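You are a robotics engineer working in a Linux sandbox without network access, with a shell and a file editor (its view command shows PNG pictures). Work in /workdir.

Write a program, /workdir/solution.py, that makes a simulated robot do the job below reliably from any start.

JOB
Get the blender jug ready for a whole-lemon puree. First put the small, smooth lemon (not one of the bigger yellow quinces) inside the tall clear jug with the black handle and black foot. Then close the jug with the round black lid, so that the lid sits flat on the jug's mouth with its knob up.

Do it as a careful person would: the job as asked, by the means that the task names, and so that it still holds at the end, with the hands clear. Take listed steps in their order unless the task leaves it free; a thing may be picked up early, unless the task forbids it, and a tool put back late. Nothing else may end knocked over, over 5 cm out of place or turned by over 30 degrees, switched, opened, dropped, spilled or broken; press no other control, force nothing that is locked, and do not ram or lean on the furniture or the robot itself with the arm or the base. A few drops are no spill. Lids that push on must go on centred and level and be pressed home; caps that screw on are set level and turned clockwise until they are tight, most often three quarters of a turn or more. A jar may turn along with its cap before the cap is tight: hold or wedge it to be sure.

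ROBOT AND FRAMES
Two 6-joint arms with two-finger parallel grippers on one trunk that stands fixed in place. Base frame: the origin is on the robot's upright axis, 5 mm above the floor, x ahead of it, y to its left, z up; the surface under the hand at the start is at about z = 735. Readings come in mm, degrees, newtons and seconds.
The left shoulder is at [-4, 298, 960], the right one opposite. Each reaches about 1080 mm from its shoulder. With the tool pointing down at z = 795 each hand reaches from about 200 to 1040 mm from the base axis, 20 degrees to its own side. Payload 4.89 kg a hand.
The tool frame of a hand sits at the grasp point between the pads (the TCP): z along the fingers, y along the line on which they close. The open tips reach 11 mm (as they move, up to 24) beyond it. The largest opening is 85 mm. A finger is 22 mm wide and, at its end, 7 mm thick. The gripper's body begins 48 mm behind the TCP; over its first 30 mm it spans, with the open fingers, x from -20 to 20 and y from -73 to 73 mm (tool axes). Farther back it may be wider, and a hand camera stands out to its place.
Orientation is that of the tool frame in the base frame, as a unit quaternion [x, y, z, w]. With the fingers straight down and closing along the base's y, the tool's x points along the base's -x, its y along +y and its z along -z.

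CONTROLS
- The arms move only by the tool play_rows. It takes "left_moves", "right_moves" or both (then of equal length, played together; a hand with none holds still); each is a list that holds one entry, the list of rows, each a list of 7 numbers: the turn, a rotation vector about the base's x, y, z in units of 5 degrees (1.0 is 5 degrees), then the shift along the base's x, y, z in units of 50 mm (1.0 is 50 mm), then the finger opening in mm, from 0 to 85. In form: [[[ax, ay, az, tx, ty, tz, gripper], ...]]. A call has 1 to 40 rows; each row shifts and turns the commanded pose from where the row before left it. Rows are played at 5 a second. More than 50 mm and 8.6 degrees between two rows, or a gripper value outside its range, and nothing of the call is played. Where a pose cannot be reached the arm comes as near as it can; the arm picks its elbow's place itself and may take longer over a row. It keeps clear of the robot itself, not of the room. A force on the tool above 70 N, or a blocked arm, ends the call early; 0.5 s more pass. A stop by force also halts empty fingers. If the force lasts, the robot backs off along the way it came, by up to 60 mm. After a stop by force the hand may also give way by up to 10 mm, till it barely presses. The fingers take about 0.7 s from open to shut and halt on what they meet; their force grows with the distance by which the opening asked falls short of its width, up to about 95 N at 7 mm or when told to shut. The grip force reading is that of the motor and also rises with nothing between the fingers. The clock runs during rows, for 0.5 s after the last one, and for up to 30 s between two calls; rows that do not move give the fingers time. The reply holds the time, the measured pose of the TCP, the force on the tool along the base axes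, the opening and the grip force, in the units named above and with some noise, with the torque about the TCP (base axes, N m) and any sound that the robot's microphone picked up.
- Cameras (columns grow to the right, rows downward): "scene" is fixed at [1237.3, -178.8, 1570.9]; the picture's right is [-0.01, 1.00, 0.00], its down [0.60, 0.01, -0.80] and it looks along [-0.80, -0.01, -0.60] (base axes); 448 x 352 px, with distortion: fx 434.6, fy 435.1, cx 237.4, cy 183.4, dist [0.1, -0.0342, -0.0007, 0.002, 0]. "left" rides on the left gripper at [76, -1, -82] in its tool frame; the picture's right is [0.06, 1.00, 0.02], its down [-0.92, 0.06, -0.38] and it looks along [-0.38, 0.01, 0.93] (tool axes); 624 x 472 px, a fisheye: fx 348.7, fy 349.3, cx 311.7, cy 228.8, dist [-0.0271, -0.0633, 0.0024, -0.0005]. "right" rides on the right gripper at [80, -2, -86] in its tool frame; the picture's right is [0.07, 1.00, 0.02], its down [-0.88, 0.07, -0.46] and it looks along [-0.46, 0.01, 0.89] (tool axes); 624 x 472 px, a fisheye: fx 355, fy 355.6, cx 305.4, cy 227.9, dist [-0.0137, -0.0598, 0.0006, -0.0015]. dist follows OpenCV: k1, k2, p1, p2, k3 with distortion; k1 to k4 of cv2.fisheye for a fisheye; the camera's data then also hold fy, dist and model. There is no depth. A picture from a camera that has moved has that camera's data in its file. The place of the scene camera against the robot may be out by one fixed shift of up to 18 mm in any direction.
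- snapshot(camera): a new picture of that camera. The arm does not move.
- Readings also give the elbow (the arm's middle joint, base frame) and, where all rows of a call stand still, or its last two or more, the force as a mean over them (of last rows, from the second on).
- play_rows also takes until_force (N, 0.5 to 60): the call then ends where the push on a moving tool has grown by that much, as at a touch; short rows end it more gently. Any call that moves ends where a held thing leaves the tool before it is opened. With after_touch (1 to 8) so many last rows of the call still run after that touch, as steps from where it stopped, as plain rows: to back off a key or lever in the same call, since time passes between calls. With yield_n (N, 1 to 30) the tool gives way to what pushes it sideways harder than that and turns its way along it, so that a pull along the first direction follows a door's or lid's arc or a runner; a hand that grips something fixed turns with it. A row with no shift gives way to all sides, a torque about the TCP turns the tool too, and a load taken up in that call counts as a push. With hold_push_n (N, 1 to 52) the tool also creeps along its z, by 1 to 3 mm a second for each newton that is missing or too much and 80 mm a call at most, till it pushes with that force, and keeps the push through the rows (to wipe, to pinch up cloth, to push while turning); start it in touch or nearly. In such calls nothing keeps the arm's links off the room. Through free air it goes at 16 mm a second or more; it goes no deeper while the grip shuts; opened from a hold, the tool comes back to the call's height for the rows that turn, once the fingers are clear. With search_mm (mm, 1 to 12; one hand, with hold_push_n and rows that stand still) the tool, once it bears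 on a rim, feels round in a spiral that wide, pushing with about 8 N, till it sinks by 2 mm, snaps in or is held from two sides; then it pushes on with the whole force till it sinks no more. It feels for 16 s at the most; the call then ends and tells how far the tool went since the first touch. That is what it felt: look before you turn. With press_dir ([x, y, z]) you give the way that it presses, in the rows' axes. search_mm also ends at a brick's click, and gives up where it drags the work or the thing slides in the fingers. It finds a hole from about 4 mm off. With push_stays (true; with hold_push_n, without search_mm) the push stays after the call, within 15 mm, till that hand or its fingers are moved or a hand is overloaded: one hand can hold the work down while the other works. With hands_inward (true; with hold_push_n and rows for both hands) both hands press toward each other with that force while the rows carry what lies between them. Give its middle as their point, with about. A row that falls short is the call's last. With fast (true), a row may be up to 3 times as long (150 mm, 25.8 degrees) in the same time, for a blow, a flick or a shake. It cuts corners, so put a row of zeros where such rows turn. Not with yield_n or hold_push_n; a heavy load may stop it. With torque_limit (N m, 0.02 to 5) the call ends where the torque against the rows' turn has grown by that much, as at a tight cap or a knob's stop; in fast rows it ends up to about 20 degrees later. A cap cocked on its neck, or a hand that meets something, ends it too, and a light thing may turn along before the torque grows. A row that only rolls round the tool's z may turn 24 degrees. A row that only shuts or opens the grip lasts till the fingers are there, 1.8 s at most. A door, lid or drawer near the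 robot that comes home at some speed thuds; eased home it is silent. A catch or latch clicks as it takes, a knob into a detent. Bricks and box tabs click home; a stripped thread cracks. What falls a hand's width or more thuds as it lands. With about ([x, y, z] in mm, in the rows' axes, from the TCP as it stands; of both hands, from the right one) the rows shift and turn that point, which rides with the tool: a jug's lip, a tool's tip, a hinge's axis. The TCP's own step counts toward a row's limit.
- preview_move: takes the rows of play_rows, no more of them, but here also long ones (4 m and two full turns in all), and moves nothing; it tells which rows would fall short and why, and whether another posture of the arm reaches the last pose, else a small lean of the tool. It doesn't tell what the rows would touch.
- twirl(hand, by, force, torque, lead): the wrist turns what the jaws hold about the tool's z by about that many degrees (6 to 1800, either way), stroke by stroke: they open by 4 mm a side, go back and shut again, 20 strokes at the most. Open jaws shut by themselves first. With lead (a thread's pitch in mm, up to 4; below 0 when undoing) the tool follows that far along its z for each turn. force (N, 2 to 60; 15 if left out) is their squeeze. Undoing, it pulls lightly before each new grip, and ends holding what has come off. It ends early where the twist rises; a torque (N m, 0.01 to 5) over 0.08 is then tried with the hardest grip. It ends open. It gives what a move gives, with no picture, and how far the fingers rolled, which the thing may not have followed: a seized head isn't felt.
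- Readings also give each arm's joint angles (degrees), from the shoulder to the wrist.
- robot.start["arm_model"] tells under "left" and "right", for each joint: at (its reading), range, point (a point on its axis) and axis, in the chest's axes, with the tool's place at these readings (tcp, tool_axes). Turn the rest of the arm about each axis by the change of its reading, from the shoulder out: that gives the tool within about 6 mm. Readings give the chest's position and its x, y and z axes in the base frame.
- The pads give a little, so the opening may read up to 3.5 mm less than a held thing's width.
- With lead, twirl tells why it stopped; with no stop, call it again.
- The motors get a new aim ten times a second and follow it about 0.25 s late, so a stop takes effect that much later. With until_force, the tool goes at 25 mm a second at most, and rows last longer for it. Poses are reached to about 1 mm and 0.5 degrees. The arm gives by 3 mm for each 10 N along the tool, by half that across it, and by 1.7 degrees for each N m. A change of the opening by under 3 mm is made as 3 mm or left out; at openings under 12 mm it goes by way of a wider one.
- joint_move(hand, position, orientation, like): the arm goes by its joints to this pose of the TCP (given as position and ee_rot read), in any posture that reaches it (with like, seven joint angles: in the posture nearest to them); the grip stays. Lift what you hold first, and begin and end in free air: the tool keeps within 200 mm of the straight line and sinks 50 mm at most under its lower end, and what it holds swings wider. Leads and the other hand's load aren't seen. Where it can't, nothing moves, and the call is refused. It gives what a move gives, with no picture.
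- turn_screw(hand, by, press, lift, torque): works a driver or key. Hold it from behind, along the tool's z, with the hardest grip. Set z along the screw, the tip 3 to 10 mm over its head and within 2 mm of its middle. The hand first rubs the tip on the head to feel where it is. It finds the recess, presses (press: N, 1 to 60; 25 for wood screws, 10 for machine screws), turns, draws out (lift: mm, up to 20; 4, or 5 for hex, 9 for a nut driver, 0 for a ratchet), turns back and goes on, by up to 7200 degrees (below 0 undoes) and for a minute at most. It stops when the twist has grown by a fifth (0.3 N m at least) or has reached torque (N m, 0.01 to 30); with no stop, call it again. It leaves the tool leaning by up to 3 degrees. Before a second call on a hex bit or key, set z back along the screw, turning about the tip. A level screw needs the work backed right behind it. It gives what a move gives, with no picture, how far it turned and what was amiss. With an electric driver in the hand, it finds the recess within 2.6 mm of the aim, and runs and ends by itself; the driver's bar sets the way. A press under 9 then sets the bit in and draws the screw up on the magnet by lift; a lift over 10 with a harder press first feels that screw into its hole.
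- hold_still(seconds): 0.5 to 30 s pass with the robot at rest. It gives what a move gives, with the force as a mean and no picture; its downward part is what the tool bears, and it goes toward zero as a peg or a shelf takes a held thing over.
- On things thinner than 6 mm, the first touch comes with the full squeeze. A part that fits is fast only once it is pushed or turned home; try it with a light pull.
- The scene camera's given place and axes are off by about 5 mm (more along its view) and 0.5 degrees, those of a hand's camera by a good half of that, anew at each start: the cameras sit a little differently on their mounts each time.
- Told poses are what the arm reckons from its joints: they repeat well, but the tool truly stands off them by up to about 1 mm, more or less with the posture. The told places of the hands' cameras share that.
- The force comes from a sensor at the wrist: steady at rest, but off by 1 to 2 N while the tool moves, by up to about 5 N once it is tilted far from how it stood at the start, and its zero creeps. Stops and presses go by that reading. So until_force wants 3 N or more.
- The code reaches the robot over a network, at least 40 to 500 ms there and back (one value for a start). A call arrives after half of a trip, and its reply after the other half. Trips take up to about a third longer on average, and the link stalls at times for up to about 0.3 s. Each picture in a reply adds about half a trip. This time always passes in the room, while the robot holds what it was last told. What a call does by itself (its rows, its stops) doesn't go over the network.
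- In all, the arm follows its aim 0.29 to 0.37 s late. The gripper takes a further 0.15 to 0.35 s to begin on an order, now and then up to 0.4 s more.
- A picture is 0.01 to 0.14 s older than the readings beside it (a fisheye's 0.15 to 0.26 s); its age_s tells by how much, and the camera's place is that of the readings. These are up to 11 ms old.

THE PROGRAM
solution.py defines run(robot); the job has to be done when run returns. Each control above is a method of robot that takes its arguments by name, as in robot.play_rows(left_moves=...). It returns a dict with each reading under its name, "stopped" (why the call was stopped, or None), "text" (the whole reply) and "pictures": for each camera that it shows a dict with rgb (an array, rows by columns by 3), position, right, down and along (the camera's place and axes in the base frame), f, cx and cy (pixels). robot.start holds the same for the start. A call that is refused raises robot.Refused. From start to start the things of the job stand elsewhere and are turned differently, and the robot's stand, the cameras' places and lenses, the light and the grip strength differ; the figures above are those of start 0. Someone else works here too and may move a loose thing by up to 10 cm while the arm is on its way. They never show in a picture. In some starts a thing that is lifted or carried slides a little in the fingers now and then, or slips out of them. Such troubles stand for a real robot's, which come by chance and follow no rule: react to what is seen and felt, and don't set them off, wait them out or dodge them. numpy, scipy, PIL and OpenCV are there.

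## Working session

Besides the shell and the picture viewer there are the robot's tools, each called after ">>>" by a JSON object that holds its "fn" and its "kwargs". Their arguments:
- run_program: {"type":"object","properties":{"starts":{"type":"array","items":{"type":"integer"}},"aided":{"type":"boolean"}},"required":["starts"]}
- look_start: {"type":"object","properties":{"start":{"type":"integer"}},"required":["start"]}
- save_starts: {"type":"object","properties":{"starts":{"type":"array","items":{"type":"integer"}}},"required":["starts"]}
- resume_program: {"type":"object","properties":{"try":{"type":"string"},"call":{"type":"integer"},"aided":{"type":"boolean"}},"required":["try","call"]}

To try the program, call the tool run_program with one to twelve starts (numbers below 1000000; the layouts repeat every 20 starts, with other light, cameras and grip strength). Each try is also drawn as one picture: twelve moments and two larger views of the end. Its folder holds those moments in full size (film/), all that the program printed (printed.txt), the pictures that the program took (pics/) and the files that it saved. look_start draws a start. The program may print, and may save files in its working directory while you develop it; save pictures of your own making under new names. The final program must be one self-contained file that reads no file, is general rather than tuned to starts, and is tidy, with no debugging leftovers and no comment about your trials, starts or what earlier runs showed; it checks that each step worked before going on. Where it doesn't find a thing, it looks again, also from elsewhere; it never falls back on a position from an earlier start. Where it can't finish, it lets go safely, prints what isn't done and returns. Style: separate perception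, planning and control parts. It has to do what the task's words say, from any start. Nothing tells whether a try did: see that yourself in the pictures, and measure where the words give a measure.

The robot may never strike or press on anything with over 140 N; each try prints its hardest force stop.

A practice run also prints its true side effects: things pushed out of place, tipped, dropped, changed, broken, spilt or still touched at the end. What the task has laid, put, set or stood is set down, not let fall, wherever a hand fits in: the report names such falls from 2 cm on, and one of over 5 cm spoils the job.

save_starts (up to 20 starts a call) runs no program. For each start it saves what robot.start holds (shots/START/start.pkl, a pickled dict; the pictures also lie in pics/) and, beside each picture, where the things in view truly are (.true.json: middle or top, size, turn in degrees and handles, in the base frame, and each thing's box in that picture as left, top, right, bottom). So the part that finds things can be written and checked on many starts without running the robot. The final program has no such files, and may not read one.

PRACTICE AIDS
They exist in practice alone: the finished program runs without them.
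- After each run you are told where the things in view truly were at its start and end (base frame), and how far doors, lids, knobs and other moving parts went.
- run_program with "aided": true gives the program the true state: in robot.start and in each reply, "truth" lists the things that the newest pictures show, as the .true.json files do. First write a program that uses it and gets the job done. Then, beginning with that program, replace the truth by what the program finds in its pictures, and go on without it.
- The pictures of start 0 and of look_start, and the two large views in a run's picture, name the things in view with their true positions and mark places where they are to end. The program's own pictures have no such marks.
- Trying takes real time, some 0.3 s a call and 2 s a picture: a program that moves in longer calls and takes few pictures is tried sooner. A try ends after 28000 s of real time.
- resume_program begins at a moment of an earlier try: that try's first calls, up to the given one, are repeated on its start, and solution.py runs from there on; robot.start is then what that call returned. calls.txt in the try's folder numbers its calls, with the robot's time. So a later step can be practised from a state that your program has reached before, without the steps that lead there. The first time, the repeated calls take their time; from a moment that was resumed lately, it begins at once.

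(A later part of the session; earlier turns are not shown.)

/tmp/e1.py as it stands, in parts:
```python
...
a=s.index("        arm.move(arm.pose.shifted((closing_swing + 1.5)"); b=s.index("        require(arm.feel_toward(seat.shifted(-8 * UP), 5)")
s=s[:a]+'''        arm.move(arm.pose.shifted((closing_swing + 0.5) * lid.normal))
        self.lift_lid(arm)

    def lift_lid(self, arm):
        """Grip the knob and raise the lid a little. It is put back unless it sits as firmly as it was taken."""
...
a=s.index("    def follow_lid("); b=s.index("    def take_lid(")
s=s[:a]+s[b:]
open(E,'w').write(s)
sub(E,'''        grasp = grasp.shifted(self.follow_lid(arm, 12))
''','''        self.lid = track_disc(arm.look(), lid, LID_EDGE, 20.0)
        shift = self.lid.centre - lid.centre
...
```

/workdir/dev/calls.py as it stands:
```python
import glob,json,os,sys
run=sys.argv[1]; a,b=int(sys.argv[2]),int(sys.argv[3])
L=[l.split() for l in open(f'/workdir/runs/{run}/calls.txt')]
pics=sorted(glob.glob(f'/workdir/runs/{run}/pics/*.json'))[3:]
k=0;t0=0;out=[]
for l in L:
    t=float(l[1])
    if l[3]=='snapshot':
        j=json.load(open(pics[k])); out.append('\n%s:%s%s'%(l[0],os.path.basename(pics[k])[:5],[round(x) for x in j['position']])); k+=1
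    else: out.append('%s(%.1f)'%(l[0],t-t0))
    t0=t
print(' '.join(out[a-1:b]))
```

>>> {"fn": "run_program", "kwargs": {"starts": [260,261,262,263,264,265,266,267,268,269]}}

```text
start 260: the program ran to its end; ended at 233 s after 119 calls; force stops 0; side effects: none; picture: runs/066_start260/film.png
truly, at the start (base frame, mm): lemon middle [665.0, -492.0, 820.0], turned -96.0 degrees; blender jug middle [466.0, -3.0, 898.0], turned -96.0 degrees; blender lid middle [393.0, 223.0, 809.0], turned -179.0 degrees; lid middle [565.0, 339.0, 1090.0], turned 14.0 degrees; evening primrose flower middle [383.0, -349.0, 861.0], turned -96.0 degrees; pink rose middle [355.0, -310.0, 865.0], turned -97.0 degrees; red rose middle [332.0, -346.0, 867.0], turned -96.0 degrees; wilted primrose flower middle [378.0, -420.0, 844.0], turned -106.0 degrees; thyme sprig middle [436.0, -382.0, 825.0], turned -96.0 degrees; mint sprig middle [421.0, -347.0, 830.0], turned -99.0 degrees; lemon balm sprig middle [411.0, -384.0, 836.0], turned -96.0 degrees; short yarrow sprig middle [347.0, -334.0, 826.0], turned -97.0 degrees; rosemary sprig middle [396.0, -412.0, 828.0], turned -95.0 degrees; rosebud sprig middle [392.0, -415.0, 837.0], turned -96.0 degrees; oval grater middle [521.0, -317.0, 811.0], turned -109.0 degrees; open primrose flower middle [329.0, -495.0, 881.0], turned -96.0 degrees
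truly, at the end (base frame, mm): lemon middle [491.0, 32.0, 850.0], turned 176.0 degrees; blender jug middle [466.0, -3.0, 898.0], turned -96.0 degrees; blender lid middle [469.0, 23.0, 1016.0], turned -174.0 degrees; lid middle [565.0, 339.0, 1090.0], turned 14.0 degrees; open primrose flower middle [329.0, -495.0, 881.0], turned -96.0 degrees; mixing beaker middle [326.0, -490.0, 880.0], turned -159.0 degrees; peppermint sprig middle [318.0, -486.0, 867.0], turned -96.0 degrees; olive oil bottle middle [565.0, 339.0, 942.0], turned 14.0 degrees; evening primrose flower middle [383.0, -349.0, 861.0], turned -96.0 degrees; red rose middle [332.0, -346.0, 867.0], turned -96.0 degrees; mortar middle [414.0, 517.0, 836.0], turned -90.0 degrees; pink rose middle [355.0, -310.0, 865.0], turned -97.0 degrees; mallow flower middle [414.0, -336.0, 849.0], turned -97.0 degrees; white yarrow sprig middle [346.0, -414.0, 837.0], turned -96.0 degrees; rosebud sprig middle [392.0, -415.0, 837.0], turned -96.0 degrees; marigold sprig middle [371.0, -413.0, 834.0], turned -96.0 degrees
truly, parts that move: spray button slides from 0 (shut) to 5 (open) mm: -0 at the start, -0 to -0 on the way, -0 at the end; lid safety pin slides from 0 (shut) to 5 (open) mm: -0 at the start, -0 to -0 on the way, -0 at the end
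Trouble: the lid has moved.
Done: the lemon is in the jug and the lid sits flat on its mouth.

start 261: the program ran to its end; ended at 243 s after 118 calls; force stops 0; side effects: none; picture: runs/066_start261/film.png
truly, at the start (base frame, mm): lemon middle [725.0, -467.0, 811.0], turned -93.0 degrees; blender jug middle [646.0, 69.0, 887.0], turned 178.0 degrees; blender lid middle [410.0, 161.0, 801.0], turned 174.0 degrees; pink rose middle [414.0, -308.0, 855.0], turned -93.0 degrees; evening primrose flower middle [442.0, -344.0, 851.0], turned -91.0 degrees; red rose middle [393.0, -344.0, 857.0], turned -93.0 degrees; mallow flower middle [472.0, -330.0, 839.0], turned -92.0 degrees; mint sprig middle [480.0, -340.0, 821.0], turned -95.0 degrees; short yarrow sprig middle [407.0, -332.0, 817.0], turned -93.0 degrees; thyme sprig middle [496.0, -374.0, 817.0], turned -92.0 degrees; lemon balm sprig middle [472.0, -376.0, 827.0], turned -92.0 degrees
truly, at the end (base frame, mm): lemon middle [672.0, 45.0, 841.0], turned 31.0 degrees; blender jug middle [646.0, 69.0, 887.0], turned 178.0 degrees; blender lid middle [672.0, 67.0, 1002.0], turned -172.0 degrees; open primrose flower middle [399.0, -489.0, 871.0], turned -93.0 degrees; mixing beaker middle [395.0, -485.0, 870.0], turned -155.0 degrees; peppermint sprig middle [387.0, -481.0, 857.0], turned -93.0 degrees; red rose middle [393.0, -344.0, 857.0], turned -93.0 degrees; evening primrose flower middle [442.0, -344.0, 851.0], turned -91.0 degrees; mortar middle [456.0, 522.0, 827.0], turned -87.0 degrees; pink rose middle [414.0, -308.0, 855.0], turned -93.0 degrees; white yarrow sprig middle [410.0, -409.0, 828.0], turned -91.0 degrees; marigold sprig middle [435.0, -407.0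, 824.0], turned -92.0 degrees; pink yarrow sprig middle [391.0, -391.0, 819.0], turned -93.0 degrees; rosebud sprig middle [455.0, -407.0, 827.0], turned -92.0 degrees; mallow flower middle [472.0, -330.0, 839.0], turned -92.0 degrees; rosemary sprig middle [459.0, -404.0, 819.0], turned -91.0 degrees
truly, parts that move: lid safety pin slides from 0 (shut) to 5 (open) mm: -0 at the start, -0 to -0 on the way, -0 at the end; spray button slides from 0 (shut) to 5 (open) mm: -0 at the start, -0 to -0 on the way, -0 at the end
Trouble: the lid has moved.
Done: the lemon is in the jug and the lid sits flat on its mouth.

start 262: the program ran to its end; ended at 292 s after 151 calls; force stops 0; side effects: none; picture: runs/066_start262/film.png
truly, at the start (base frame, mm): lemon middle [723.0, -491.0, 814.0], turned -94.0 degrees; blender jug middle [528.0, 10.0, 892.0], turned 173.0 degrees; blender lid middle [411.0, 326.0, 803.0], turned -61.0 degrees; pink rose middle [406.0, -326.0, 859.0], turned -94.0 degrees; evening primrose flower middle [435.0, -363.0, 855.0], turned -92.0 degrees; red rose middle [385.0, -363.0, 861.0], turned -94.0 degrees; mint sprig middle [473.0, -359.0, 824.0], turned -95.0 degrees; short yarrow sprig middle [399.0, -351.0, 820.0], turned -94.0 degrees; thyme sprig middle [490.0, -394.0, 819.0], turned -93.0 degrees; clover sprig middle [401.0, -369.0, 814.0], turned -94.0 degrees; lemon balm sprig middle [465.0, -396.0, 830.0], turned -93.0 degrees; pink yarrow sprig middle [382.0, -410.0, 822.0], turned -94.0 degrees; rosemary sprig middle [452.0, -424.0, 822.0], turned -92.0 degrees; white yarrow sprig middle [402.0, -429.0, 831.0], turned -91.0 degrees; rosebud sprig middle [448.0, -428.0, 830.0], turned -91.0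 degrees; patterned bowl middle [432.0, -389.0, 811.0], turned -94.0 degrees
truly, at the end (base frame, mm): lemon middle [542.0, 30.0, 843.0], turned -22.0 degrees; blender jug middle [528.0, 10.0, 892.0], turned 173.0 degrees; blender lid middle [555.0, 5.0, 1009.0], turned -85.0 degrees; open primrose flower middle [390.0, -511.0, 875.0], turned -94.0 degrees; mixing beaker middle [386.0, -506.0, 874.0], turned -156.0 degrees; peppermint sprig middle [378.0, -503.0, 861.0], turned -94.0 degrees; red rose middle [385.0, -363.0, 861.0], turned -94.0 degrees; evening primrose flower middle [435.0, -363.0, 855.0], turned -92.0 degrees; mortar middle [433.0, 514.0, 830.0], turned -102.0 degrees; pink rose middle [406.0, -326.0, 859.0], turned -94.0 degrees; white yarrow sprig middle [402.0, -429.0, 831.0], turned -91.0 degrees; mallow flower middle [466.0, -348.0, 843.0], turned -94.0 degrees; bunch of leaves middle [386.0, -506.0, 812.0], turned -94.0 degrees; pink yarrow sprig middle [382.0, -410.0, 822.0], turned -94.0 degrees; marigold sprig middle [428.0, -427.0, 828.0], turned -92.0 degrees; rosebud sprig middle [448.0, -428.0, 830.0], turned -91.0 degrees
truly, parts that move: body lotion pump bottle pump slides from 0 (shut) to 14 (open) mm: -0 at the start, -0 to -0 on the way, -0 at the end; lid safety pin slides from 0 (shut) to 5 (open) mm: -0 at the start, -0 to -0 on the way, -0 at the end; spray button slides from 0 (shut) to 5 (open) mm: -0 at the start, -0 to -0 on the way, -0 at the end
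Trouble: the lid has moved.
Trouble: the left hand has lost what it held.
Done: the lemon is in the jug and the lid sits flat on its mouth.

start 263: the program ran to its end; ended at 215 s after 118 calls; force stops 0; side effects: none; picture: runs/066_start263/film.png
truly, at the start (base frame, mm): lemon middle [681.0, -338.0, 715.0], turned -93.0 degrees; blender jug middle [479.0, 75.0, 783.0], turned -93.0 degrees; blender lid middle [491.0, 273.0, 706.0], turned -165.0 degrees; screw cap middle [648.0, 516.0, 798.0], turned -70.0 degrees
truly, at the end (base frame, mm): lemon middle [460.0, 87.0, 741.0], turned 21.0 degrees; blender jug middle [479.0, 75.0, 783.0], turned -93.0 degrees; blender lid middle [480.0, 96.0, 886.0], turned 179.0 degrees; wooden spoon middle [408.0, -662.0, 839.0], turned 26.0 degrees; open primrose flower middle [389.0, -361.0, 769.0], turned -93.0 degrees; wide cooking pot middle [435.0, -639.0, 792.0], turned -93.0 degrees; mixing beaker middle [385.0, -357.0, 768.0], turned -155.0 degrees; peppermint sprig middle [379.0, -353.0, 757.0], turned -93.0 degrees; mortar middle [465.0, 514.0, 732.0], turned -83.0 degrees; jar lid middle [420.0, 633.0, 731.0], turned -113.0 degrees; screw cap middle [648.0, 516.0, 798.0], turned -70.0 degrees; lid middle [491.0, 679.0, 757.0], turned -36.0 degrees; spray button middle [599.0, -608.0, 775.0], slid to -0.0 (shut 0.0, open 5.0); red rose middle [383.0, -231.0, 757.0], turned -93.0 degrees; white yarrow sprig middle [398.0, -289.0, 730.0], turned -90.0 degrees; marigold sprig middle [421.0, -286.0, 727.0], turned -91.0 degrees
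truly, parts that move: spray button slides from 0 (shut) to 5 (open) mm: -0 at the start, -0 to -0 on the way, -0 at the end; lid safety pin slides from 0 (shut) to 5 (open) mm: -0 at the start, -0 to -0 on the way, -0 at the end
Trouble: the lid has moved.
Done: the lemon is in the jug and the lid sits flat on its mouth.

start 264: the program ran to its end; ended at 163 s after 87 calls; force stops 0; side effects: none; picture: runs/066_start264/film.png
truly, at the start (base frame, mm): lemon middle [790.0, -366.0, 830.0], turned -90.0 degrees; blender jug middle [513.0, 110.0, 907.0], turned -2.0 degrees; blender lid middle [459.0, 385.0, 819.0], turned 179.0 degrees; pink rose middle [463.0, -221.0, 874.0], turned -90.0 degrees; red rose middle [444.0, -259.0, 877.0], turned -90.0 degrees; evening primrose flower middle [495.0, -256.0, 870.0], turned -88.0 degrees; short yarrow sprig middle [458.0, -246.0, 836.0], turned -90.0 degrees; bottle cap middle [450.0, -146.0, 807.0], turned -90.0 degrees; mint sprig middle [532.0, -249.0, 840.0], turned -91.0 degrees; clover sprig middle [461.0, -264.0, 830.0], turned -90.0 degrees; pink yarrow sprig middle [445.0, -307.0, 837.0], turned -90.0 degrees; thyme sprig middle [551.0, -283.0, 834.0], turned -88.0 degrees; rose petal middle [542.0, -172.0, 805.0], turned -90.0 degrees; lemon balm sprig middle [526.0, -288.0, 845.0], turned -89.0 degrees; wilted primrose flower middle [499.0, -326.0, 852.0], turned -100.0 degrees; white yarrow sprig middle [465.0, -324.0, 847.0], turned -87.0 degrees
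truly, at the end (base frame, mm): lemon middle [469.0, 93.0, 861.0], turned 24.0 degrees; blender jug middle [513.0, 110.0, 907.0], turned -2.0 degrees; blender lid middle [487.0, 110.0, 1024.0], turned 159.0 degrees; open primrose flower middle [459.0, -407.0, 890.0], turned -90.0 degrees; mixing beaker middle [454.0, -402.0, 889.0], turned -152.0 degrees; peppermint sprig middle [446.0, -399.0, 877.0], turned -90.0 degrees; wooden spoon middle [497.0, -749.0, 971.0], turned 28.0 degrees; mortar middle [451.0, 607.0, 846.0], turned -100.0 degrees; red rose middle [444.0, -259.0, 877.0], turned -90.0 degrees
truly, parts that move: body lotion pump bottle pump slides from 0 (shut) to 14 (open) mm: -0 at the start, -0 to -0 on the way, -0 at the end; spray button slides from 0 (shut) to 5 (open) mm: -0 at the start, -0 to -0 on the way, -0 at the end; lid safety pin slides from 0 (shut) to 5 (open) mm: -0 at the start, -0 to -0 on the way, -0 at the end
Done: the lemon is in the jug and the lid sits flat on its mouth.

start 265: the program ran to its end; ended at 226 s after 118 calls; force stops 0; side effects: none; picture: runs/066_start265/film.png
truly, at the start (base frame, mm): lemon middle [781.0, -449.0, 808.0], turned -91.0 degrees; blender jug middle [541.0, 14.0, 885.0], turned -91.0 degrees; blender lid middle [467.0, 221.0, 797.0], turned 57.0 degrees; pink rose middle [460.0, -298.0, 852.0], turned -92.0 degrees; red rose middle [440.0, -335.0, 855.0], turned -91.0 degrees
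truly, at the end (base frame, mm): lemon middle [566.0, 43.0, 837.0], turned -5.0 degrees; blender jug middle [541.0, 14.0, 885.0], turned -91.0 degrees; blender lid middle [542.0, 40.0, 1001.0], turned 39.0 degrees; open primrose flower middle [451.0, -482.0, 868.0], turned -91.0 degrees; peppermint sprig middle [439.0, -474.0, 855.0], turned -91.0 degrees; mixing beaker middle [447.0, -478.0, 867.0], turned -154.0 degrees; red rose middle [440.0, -335.0, 855.0], turned -91.0 degrees; mortar middle [459.0, 524.0, 824.0], turned -59.0 degrees; evening primrose flower middle [490.0, -333.0, 848.0], turned -90.0 degrees; pink rose middle [460.0, -298.0, 852.0], turned -92.0 degrees; white yarrow sprig middle [459.0, -400.0, 825.0], turned -89.0 degrees; pink yarrow sprig middle [440.0, -383.0, 815.0], turned -91.0 degrees; marigold sprig middle [485.0, -397.0, 821.0], turned -90.0 degrees; rosebud sprig middle [505.0, -397.0, 824.0], turned -89.0 degrees; mallow flower middle [520.0, -319.0, 836.0], turned -90.0 degrees; rosemary sprig middle [509.0, -393.0, 816.0], turned -90.0 degrees
truly, parts that move: lid safety pin slides from 0 (shut) to 5 (open) mm: -0 at the start, -0 to -0 on the way, -0 at the end
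Trouble: the lid has moved.
Done: the lemon is in the jug and the lid sits flat on its mouth.

start 266: the program ran to its end; ended at 248 s after 118 calls; force stops 0; side effects: none; picture: runs/066_start266/film.png
truly, at the start (base frame, mm): lemon middle [684.0, -425.0, 785.0], turned -95.0 degrees; blender jug middle [484.0, 92.0, 859.0], turned 156.0 degrees; blender lid middle [466.0, 347.0, 774.0], turned 25.0 degrees; pink rose middle [382.0, -261.0, 827.0], turned -95.0 degrees; evening primrose flower middle [409.0, -297.0, 824.0], turned -93.0 degrees; red rose middle [361.0, -296.0, 830.0], turned -94.0 degrees; mint sprig middle [446.0, -293.0, 794.0], turned -95.0 degrees; short yarrow sprig middle [374.0, -285.0, 790.0], turned -95.0 degrees; screw cap middle [702.0, 134.0, 886.0], turned 20.0 degrees; clover sprig middle [377.0, -302.0, 785.0], turned -94.0 degrees; thyme sprig middle [462.0, -328.0, 789.0], turned -93.0 degrees
truly, at the end (base frame, mm): lemon middle [489.0, 69.0, 813.0], turned -12.0 degrees; blender jug middle [484.0, 91.0, 859.0], turned 156.0 degrees; blender lid middle [508.0, 81.0, 972.0], turned 7.0 degrees; open primrose flower middle [363.0, -439.0, 843.0], turned -94.0 degrees; mixing beaker middle [359.0, -434.0, 842.0], turned -157.0 degrees; peppermint sprig middle [352.0, -431.0, 830.0], turned -94.0 degrees; wooden spoon middle [373.0, -770.0, 921.0], turned 24.0 degrees; mortar middle [470.0, 541.0, 800.0], turned -115.0 degrees; red rose middle [361.0, -296.0, 830.0], turned -94.0 degrees; bunch of leaves middle [359.0, -434.0, 783.0], turned -94.0 degrees; evening primrose flower middle [409.0, -297.0, 824.0], turned -93.0 degrees; white yarrow sprig middle [376.0, -360.0, 801.0],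 turned -92.0 degrees; marigold sprig middle [401.0, -359.0, 798.0], turned -92.0 degrees; rosebud sprig middle [421.0, -360.0, 800.0], turned -92.0 degrees; pink rose middle [382.0, -261.0, 827.0], turned -95.0 degrees; rosemary sprig middle [424.0, -356.0, 792.0], turned -93.0 degrees
truly, parts that move: lid safety pin slides from 0 (shut) to 5 (open) mm: -0 at the start, -0 to -0 on the way, -0 at the end; spray button slides from 0 (shut) to 5 (open) mm: -0 at the start, -0 to -0 on the way, -0 at the end
Trouble: the lid has moved.
Done: the lemon is in the jug and the lid sits flat on its mouth.

start 267: the program ran to its end; ended at 167 s after 87 calls; force stops 0; side effects: none; picture: runs/066_start267/film.png
truly, at the start (base frame, mm): lemon middle [680.0, -400.0, 737.0], turned -92.0 degrees; blender jug middle [464.0, 53.0, 808.0], turned -5.0 degrees; blender lid middle [383.0, 275.0, 727.0], turned -17.0 degrees; lid middle [676.0, 85.0, 981.0], turned -138.0 degrees; evening primrose flower middle [415.0, -291.0, 774.0], turned -91.0 degrees
truly, at the end (base frame, mm): lemon middle [455.0, 35.0, 763.0], turned 41.0 degrees; blender jug middle [464.0, 52.0, 808.0], turned -5.0 degrees; blender lid middle [440.0, 53.0, 914.0], turned -41.0 degrees; open primrose flower middle [378.0, -427.0, 792.0], turned -92.0 degrees; mixing beaker middle [374.0, -423.0, 791.0], turned -154.0 degrees; peppermint sprig middle [367.0, -419.0, 780.0], turned -92.0 degrees; wooden spoon middle [401.0, -738.0, 865.0], turned 26.0 degrees; mortar middle [403.0, 459.0, 752.0], turned -87.0 degrees; bunch of leaves middle [374.0, -423.0, 735.0], turned -92.0 degrees; jar lid middle [436.0, 606.0, 753.0], turned -79.0 degrees; red rose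 middle [370.0, -292.0, 780.0], turned -92.0 degrees; lid middle [503.0, 647.0, 780.0], turned -108.0 degrees; evening primrose flower middle [415.0, -291.0, 774.0], turned -91.0 degrees; wide cooking pot middle [429.0, -714.0, 816.0], turned -92.0 degrees; white yarrow sprig middle [387.0, -352.0, 753.0], turned -92.0 degrees; marigold sprig middle [410.0, -350.0, 750.0], turned -91.0 degrees
truly, parts that move: spray button slides from 0 (shut) to 5 (open) mm: -0 at the start, -0 to -0 on the way, -0 at the end; dial turns from 0 (shut) to 355 (open) degrees: 0 at the start, 0 to 0 on the way, 0 at the end; lid safety pin slides from 0 (shut) to 5 (open) mm: -0 at the start, -0 to -0 on the way, -0 at the end
Done: the lemon is in the jug and the lid sits flat on its mouth.

start 268: the program ran to its end; ended at 233 s after 118 calls; force stops 0; side effects: none; picture: runs/066_start268/film.png
truly, at the start (base frame, mm): lemon middle [795.0, -258.0, 721.0], turned -86.0 degrees; blender jug middle [566.0, 184.0, 790.0], turned -16.0 degrees; blender lid middle [516.0, 371.0, 712.0], turned 138.0 degrees; red rose middle [484.0, -184.0, 763.0], turned -86.0 degrees; pink rose middle [498.0, -150.0, 761.0], turned -86.0 degrees; evening primrose flower middle [527.0, -179.0, 758.0], turned -84.0 degrees
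truly, at the end (base frame, mm): lemon middle [526.0, 178.0, 747.0], turned -4.0 degrees; blender jug middle [566.0, 184.0, 790.0], turned -16.0 degrees; blender lid middle [545.0, 191.0, 893.0], turned 121.0 degrees; wooden spoon middle [558.0, -613.0, 846.0], turned 32.0 degrees; mortar middle [454.0, 554.0, 735.0], turned -99.0 degrees; open primrose flower middle [505.0, -314.0, 775.0], turned -86.0 degrees; wide cooking pot middle [583.0, -587.0, 798.0], turned -86.0 degrees; mixing beaker middle [501.0, -310.0, 774.0], turned -148.0 degrees; peppermint sprig middle [494.0, -308.0, 763.0], turned -86.0 degrees; jar lid middle [407.0, 698.0, 737.0], turned -103.0 degrees; left heat knob middle [481.0, -670.0, 720.0], turned to 0.0 degrees (shut 0.0, open 130.0); salve jar middle [407.0, 698.0, 716.0], turned -103.0 degrees
truly, parts that move: left heat knob turns from 0 (shut) to 130 (open) degrees: 0 at the start, 0 to 0 on the way, 0 at the end; spray button slides from 0 (shut) to 5 (open) mm: -0 at the start, -0 to -0 on the way, -0 at the end
Trouble: the lid has moved.
Done: the lemon is in the jug and the lid sits flat on its mouth.

start 269: the program ran to its end; ended at 231 s after 129 calls; force stops 0; side effects: none; picture: runs/066_start269/film.png
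truly, at the start (base frame, mm): lemon middle [755.0, -425.0, 781.0], turned -90.0 degrees; blender jug middle [478.0, 61.0, 856.0], turned 24.0 degrees; blender lid middle [482.0, 315.0, 771.0], turned 12.0 degrees; pink rose middle [440.0, -288.0, 824.0], turned -90.0 degrees; evening primrose flower middle [470.0, -322.0, 820.0], turned -88.0 degrees; mallow flower middle [499.0, -306.0, 809.0], turned -90.0 degrees; red rose middle [422.0, -325.0, 826.0], turned -90.0 degrees; mint sprig middle [506.0, -315.0, 790.0], turned -91.0 degrees; short yarrow sprig middle [435.0, -313.0, 787.0], turned -90.0 degrees
truly, at the end (base frame, mm): lemon middle [473.0, 64.0, 809.0], turned -3.0 degrees; blender jug middle [479.0, 62.0, 856.0], turned 24.0 degrees; blender lid middle [456.0, 51.0, 968.0], turned -28.0 degrees; open primrose flower middle [437.0, -467.0, 840.0], turned -90.0 degrees; mixing beaker middle [432.0, -463.0, 838.0], turned -152.0 degrees; peppermint sprig middle [425.0, -459.0, 826.0], turned -90.0 degrees; red rose middle [422.0, -325.0, 826.0], turned -90.0 degrees; mortar middle [451.0, 527.0, 797.0], turned -143.0 degrees; evening primrose flower middle [470.0, -322.0, 820.0], turned -88.0 degrees; pink rose middle [440.0, -288.0, 824.0], turned -90.0 degrees; white yarrow sprig middle [442.0, -387.0, 797.0], turned -87.0 degrees; screw cap middle [682.0, 461.0, 892.0], turned -135.0 degrees; wooden spoon middle [475.0, -795.0, 917.0], turned 29.0 degrees; jar lid middle [398.0, 653.0, 798.0], turned -62.0 degrees; pink yarrow sprig middle [423.0, -371.0, 788.0], turned -90.0 degrees; marigold sprig middle [468.0, -384.0, 794.0], turned -88.0 degrees
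truly, parts that move: spray button slides from 0 (shut) to 5 (open) mm: -0 at the start, -0 to -0 on the way, -0 at the end; lid safety pin slides from 0 (shut) to 5 (open) mm: -0 at the start, -0 to -0 on the way, -0 at the end
Trouble: the lid slid in the fingers.
Done: the lemon is in the jug and the lid sits flat on its mouth.
```

```bash
cd /workdir; cat > dev/ends.py <<'E'
import sys,glob,cv2,numpy as np
t=[]
for d in sorted(glob.glob(f'/workdir/runs/{sys.argv[1]}_start*')):
    fs=sorted(glob.glob(d+'/pics/*.png')); col=[]
    for f in (fs[-3],fs[-1]):
        im=cv2.resize(cv2.imread(f)[:380,62:562],(330,250),interpolation=cv2.INTER_AREA); cv2.putText(im,d[-3:],(3,16),0,.6,(0,255,255),2); col.append(im)
    t.append(np.vstack(col))
cv2.imwrite('/tmp/a.jpg',np.vstack([np.hstack(t[i:i+5]) for i in range(0,len(t),5)]),[1,90])
E
python3 dev/ends.py 066; cd dev; python3 calls.py 066_start262 90 118
```

```text
90:113_r[437, -337, 1286] 91(1.9) 92(4.8) 
93:117_l[400, 331, 956] 94(1.6) 95(2.6) 96(1.4) 
97:122_l[403, 333, 911] 98(2.2) 99(1.7) 100(1.8) 
101:126_l[403, 332, 941] 102(1.9) 103(1.4) 104(2.4) 105(3.3) 
106:132_l[263, 201, 1403] 107(3.1) 
108:134_l[543, 261, 1403] 109(2.8) 
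110:136_r[264, -206, 1407] 111(3.0) 
112:139_r[544, -265, 1407] 113(5.3) 114(2.6) 
115:142_l[367, 278, 1244] 116(2.2) 
117:144_l[396, 394, 1244] 118(4.4)
```

View /tmp/a.jpg

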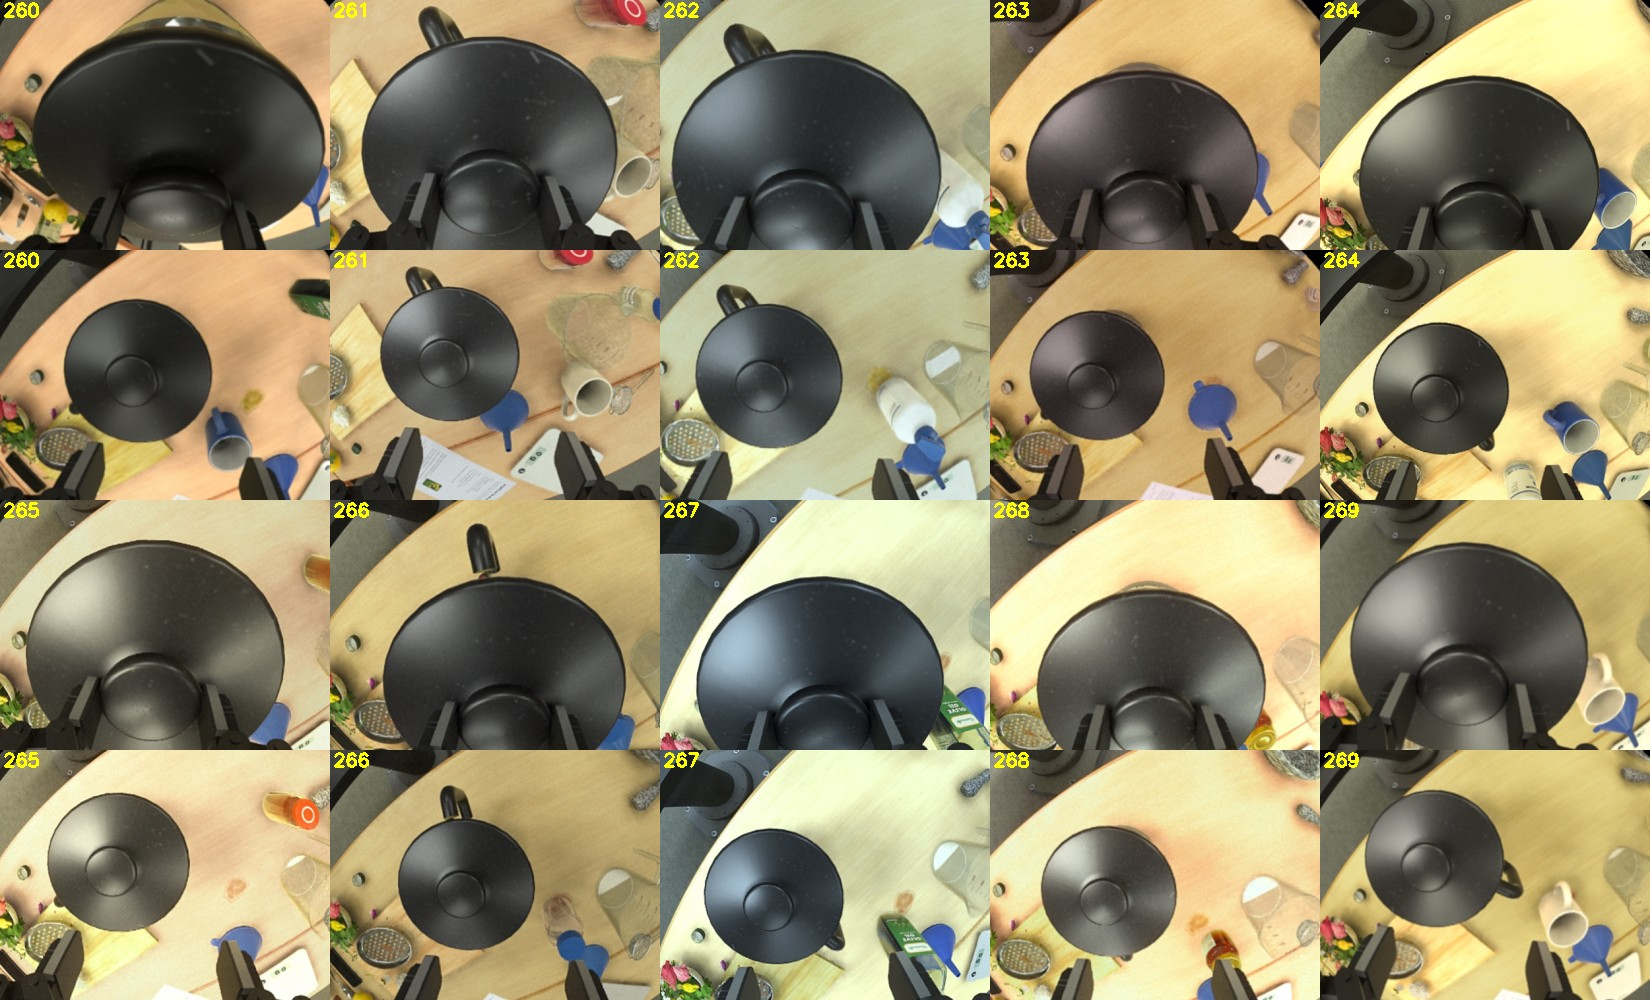

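```bash
cd /workdir && cmp solution.py v/solution_058.py && echo same; ls -d runs/06*
```

```text
same
runs/062_start252
runs/062_start254
runs/063_start254
runs/064_start254
runs/066_start260
runs/066_start261
runs/066_start262
runs/066_start263
runs/066_start264
runs/066_start265
runs/066_start266
runs/066_start267
runs/066_start268
runs/066_start269
```

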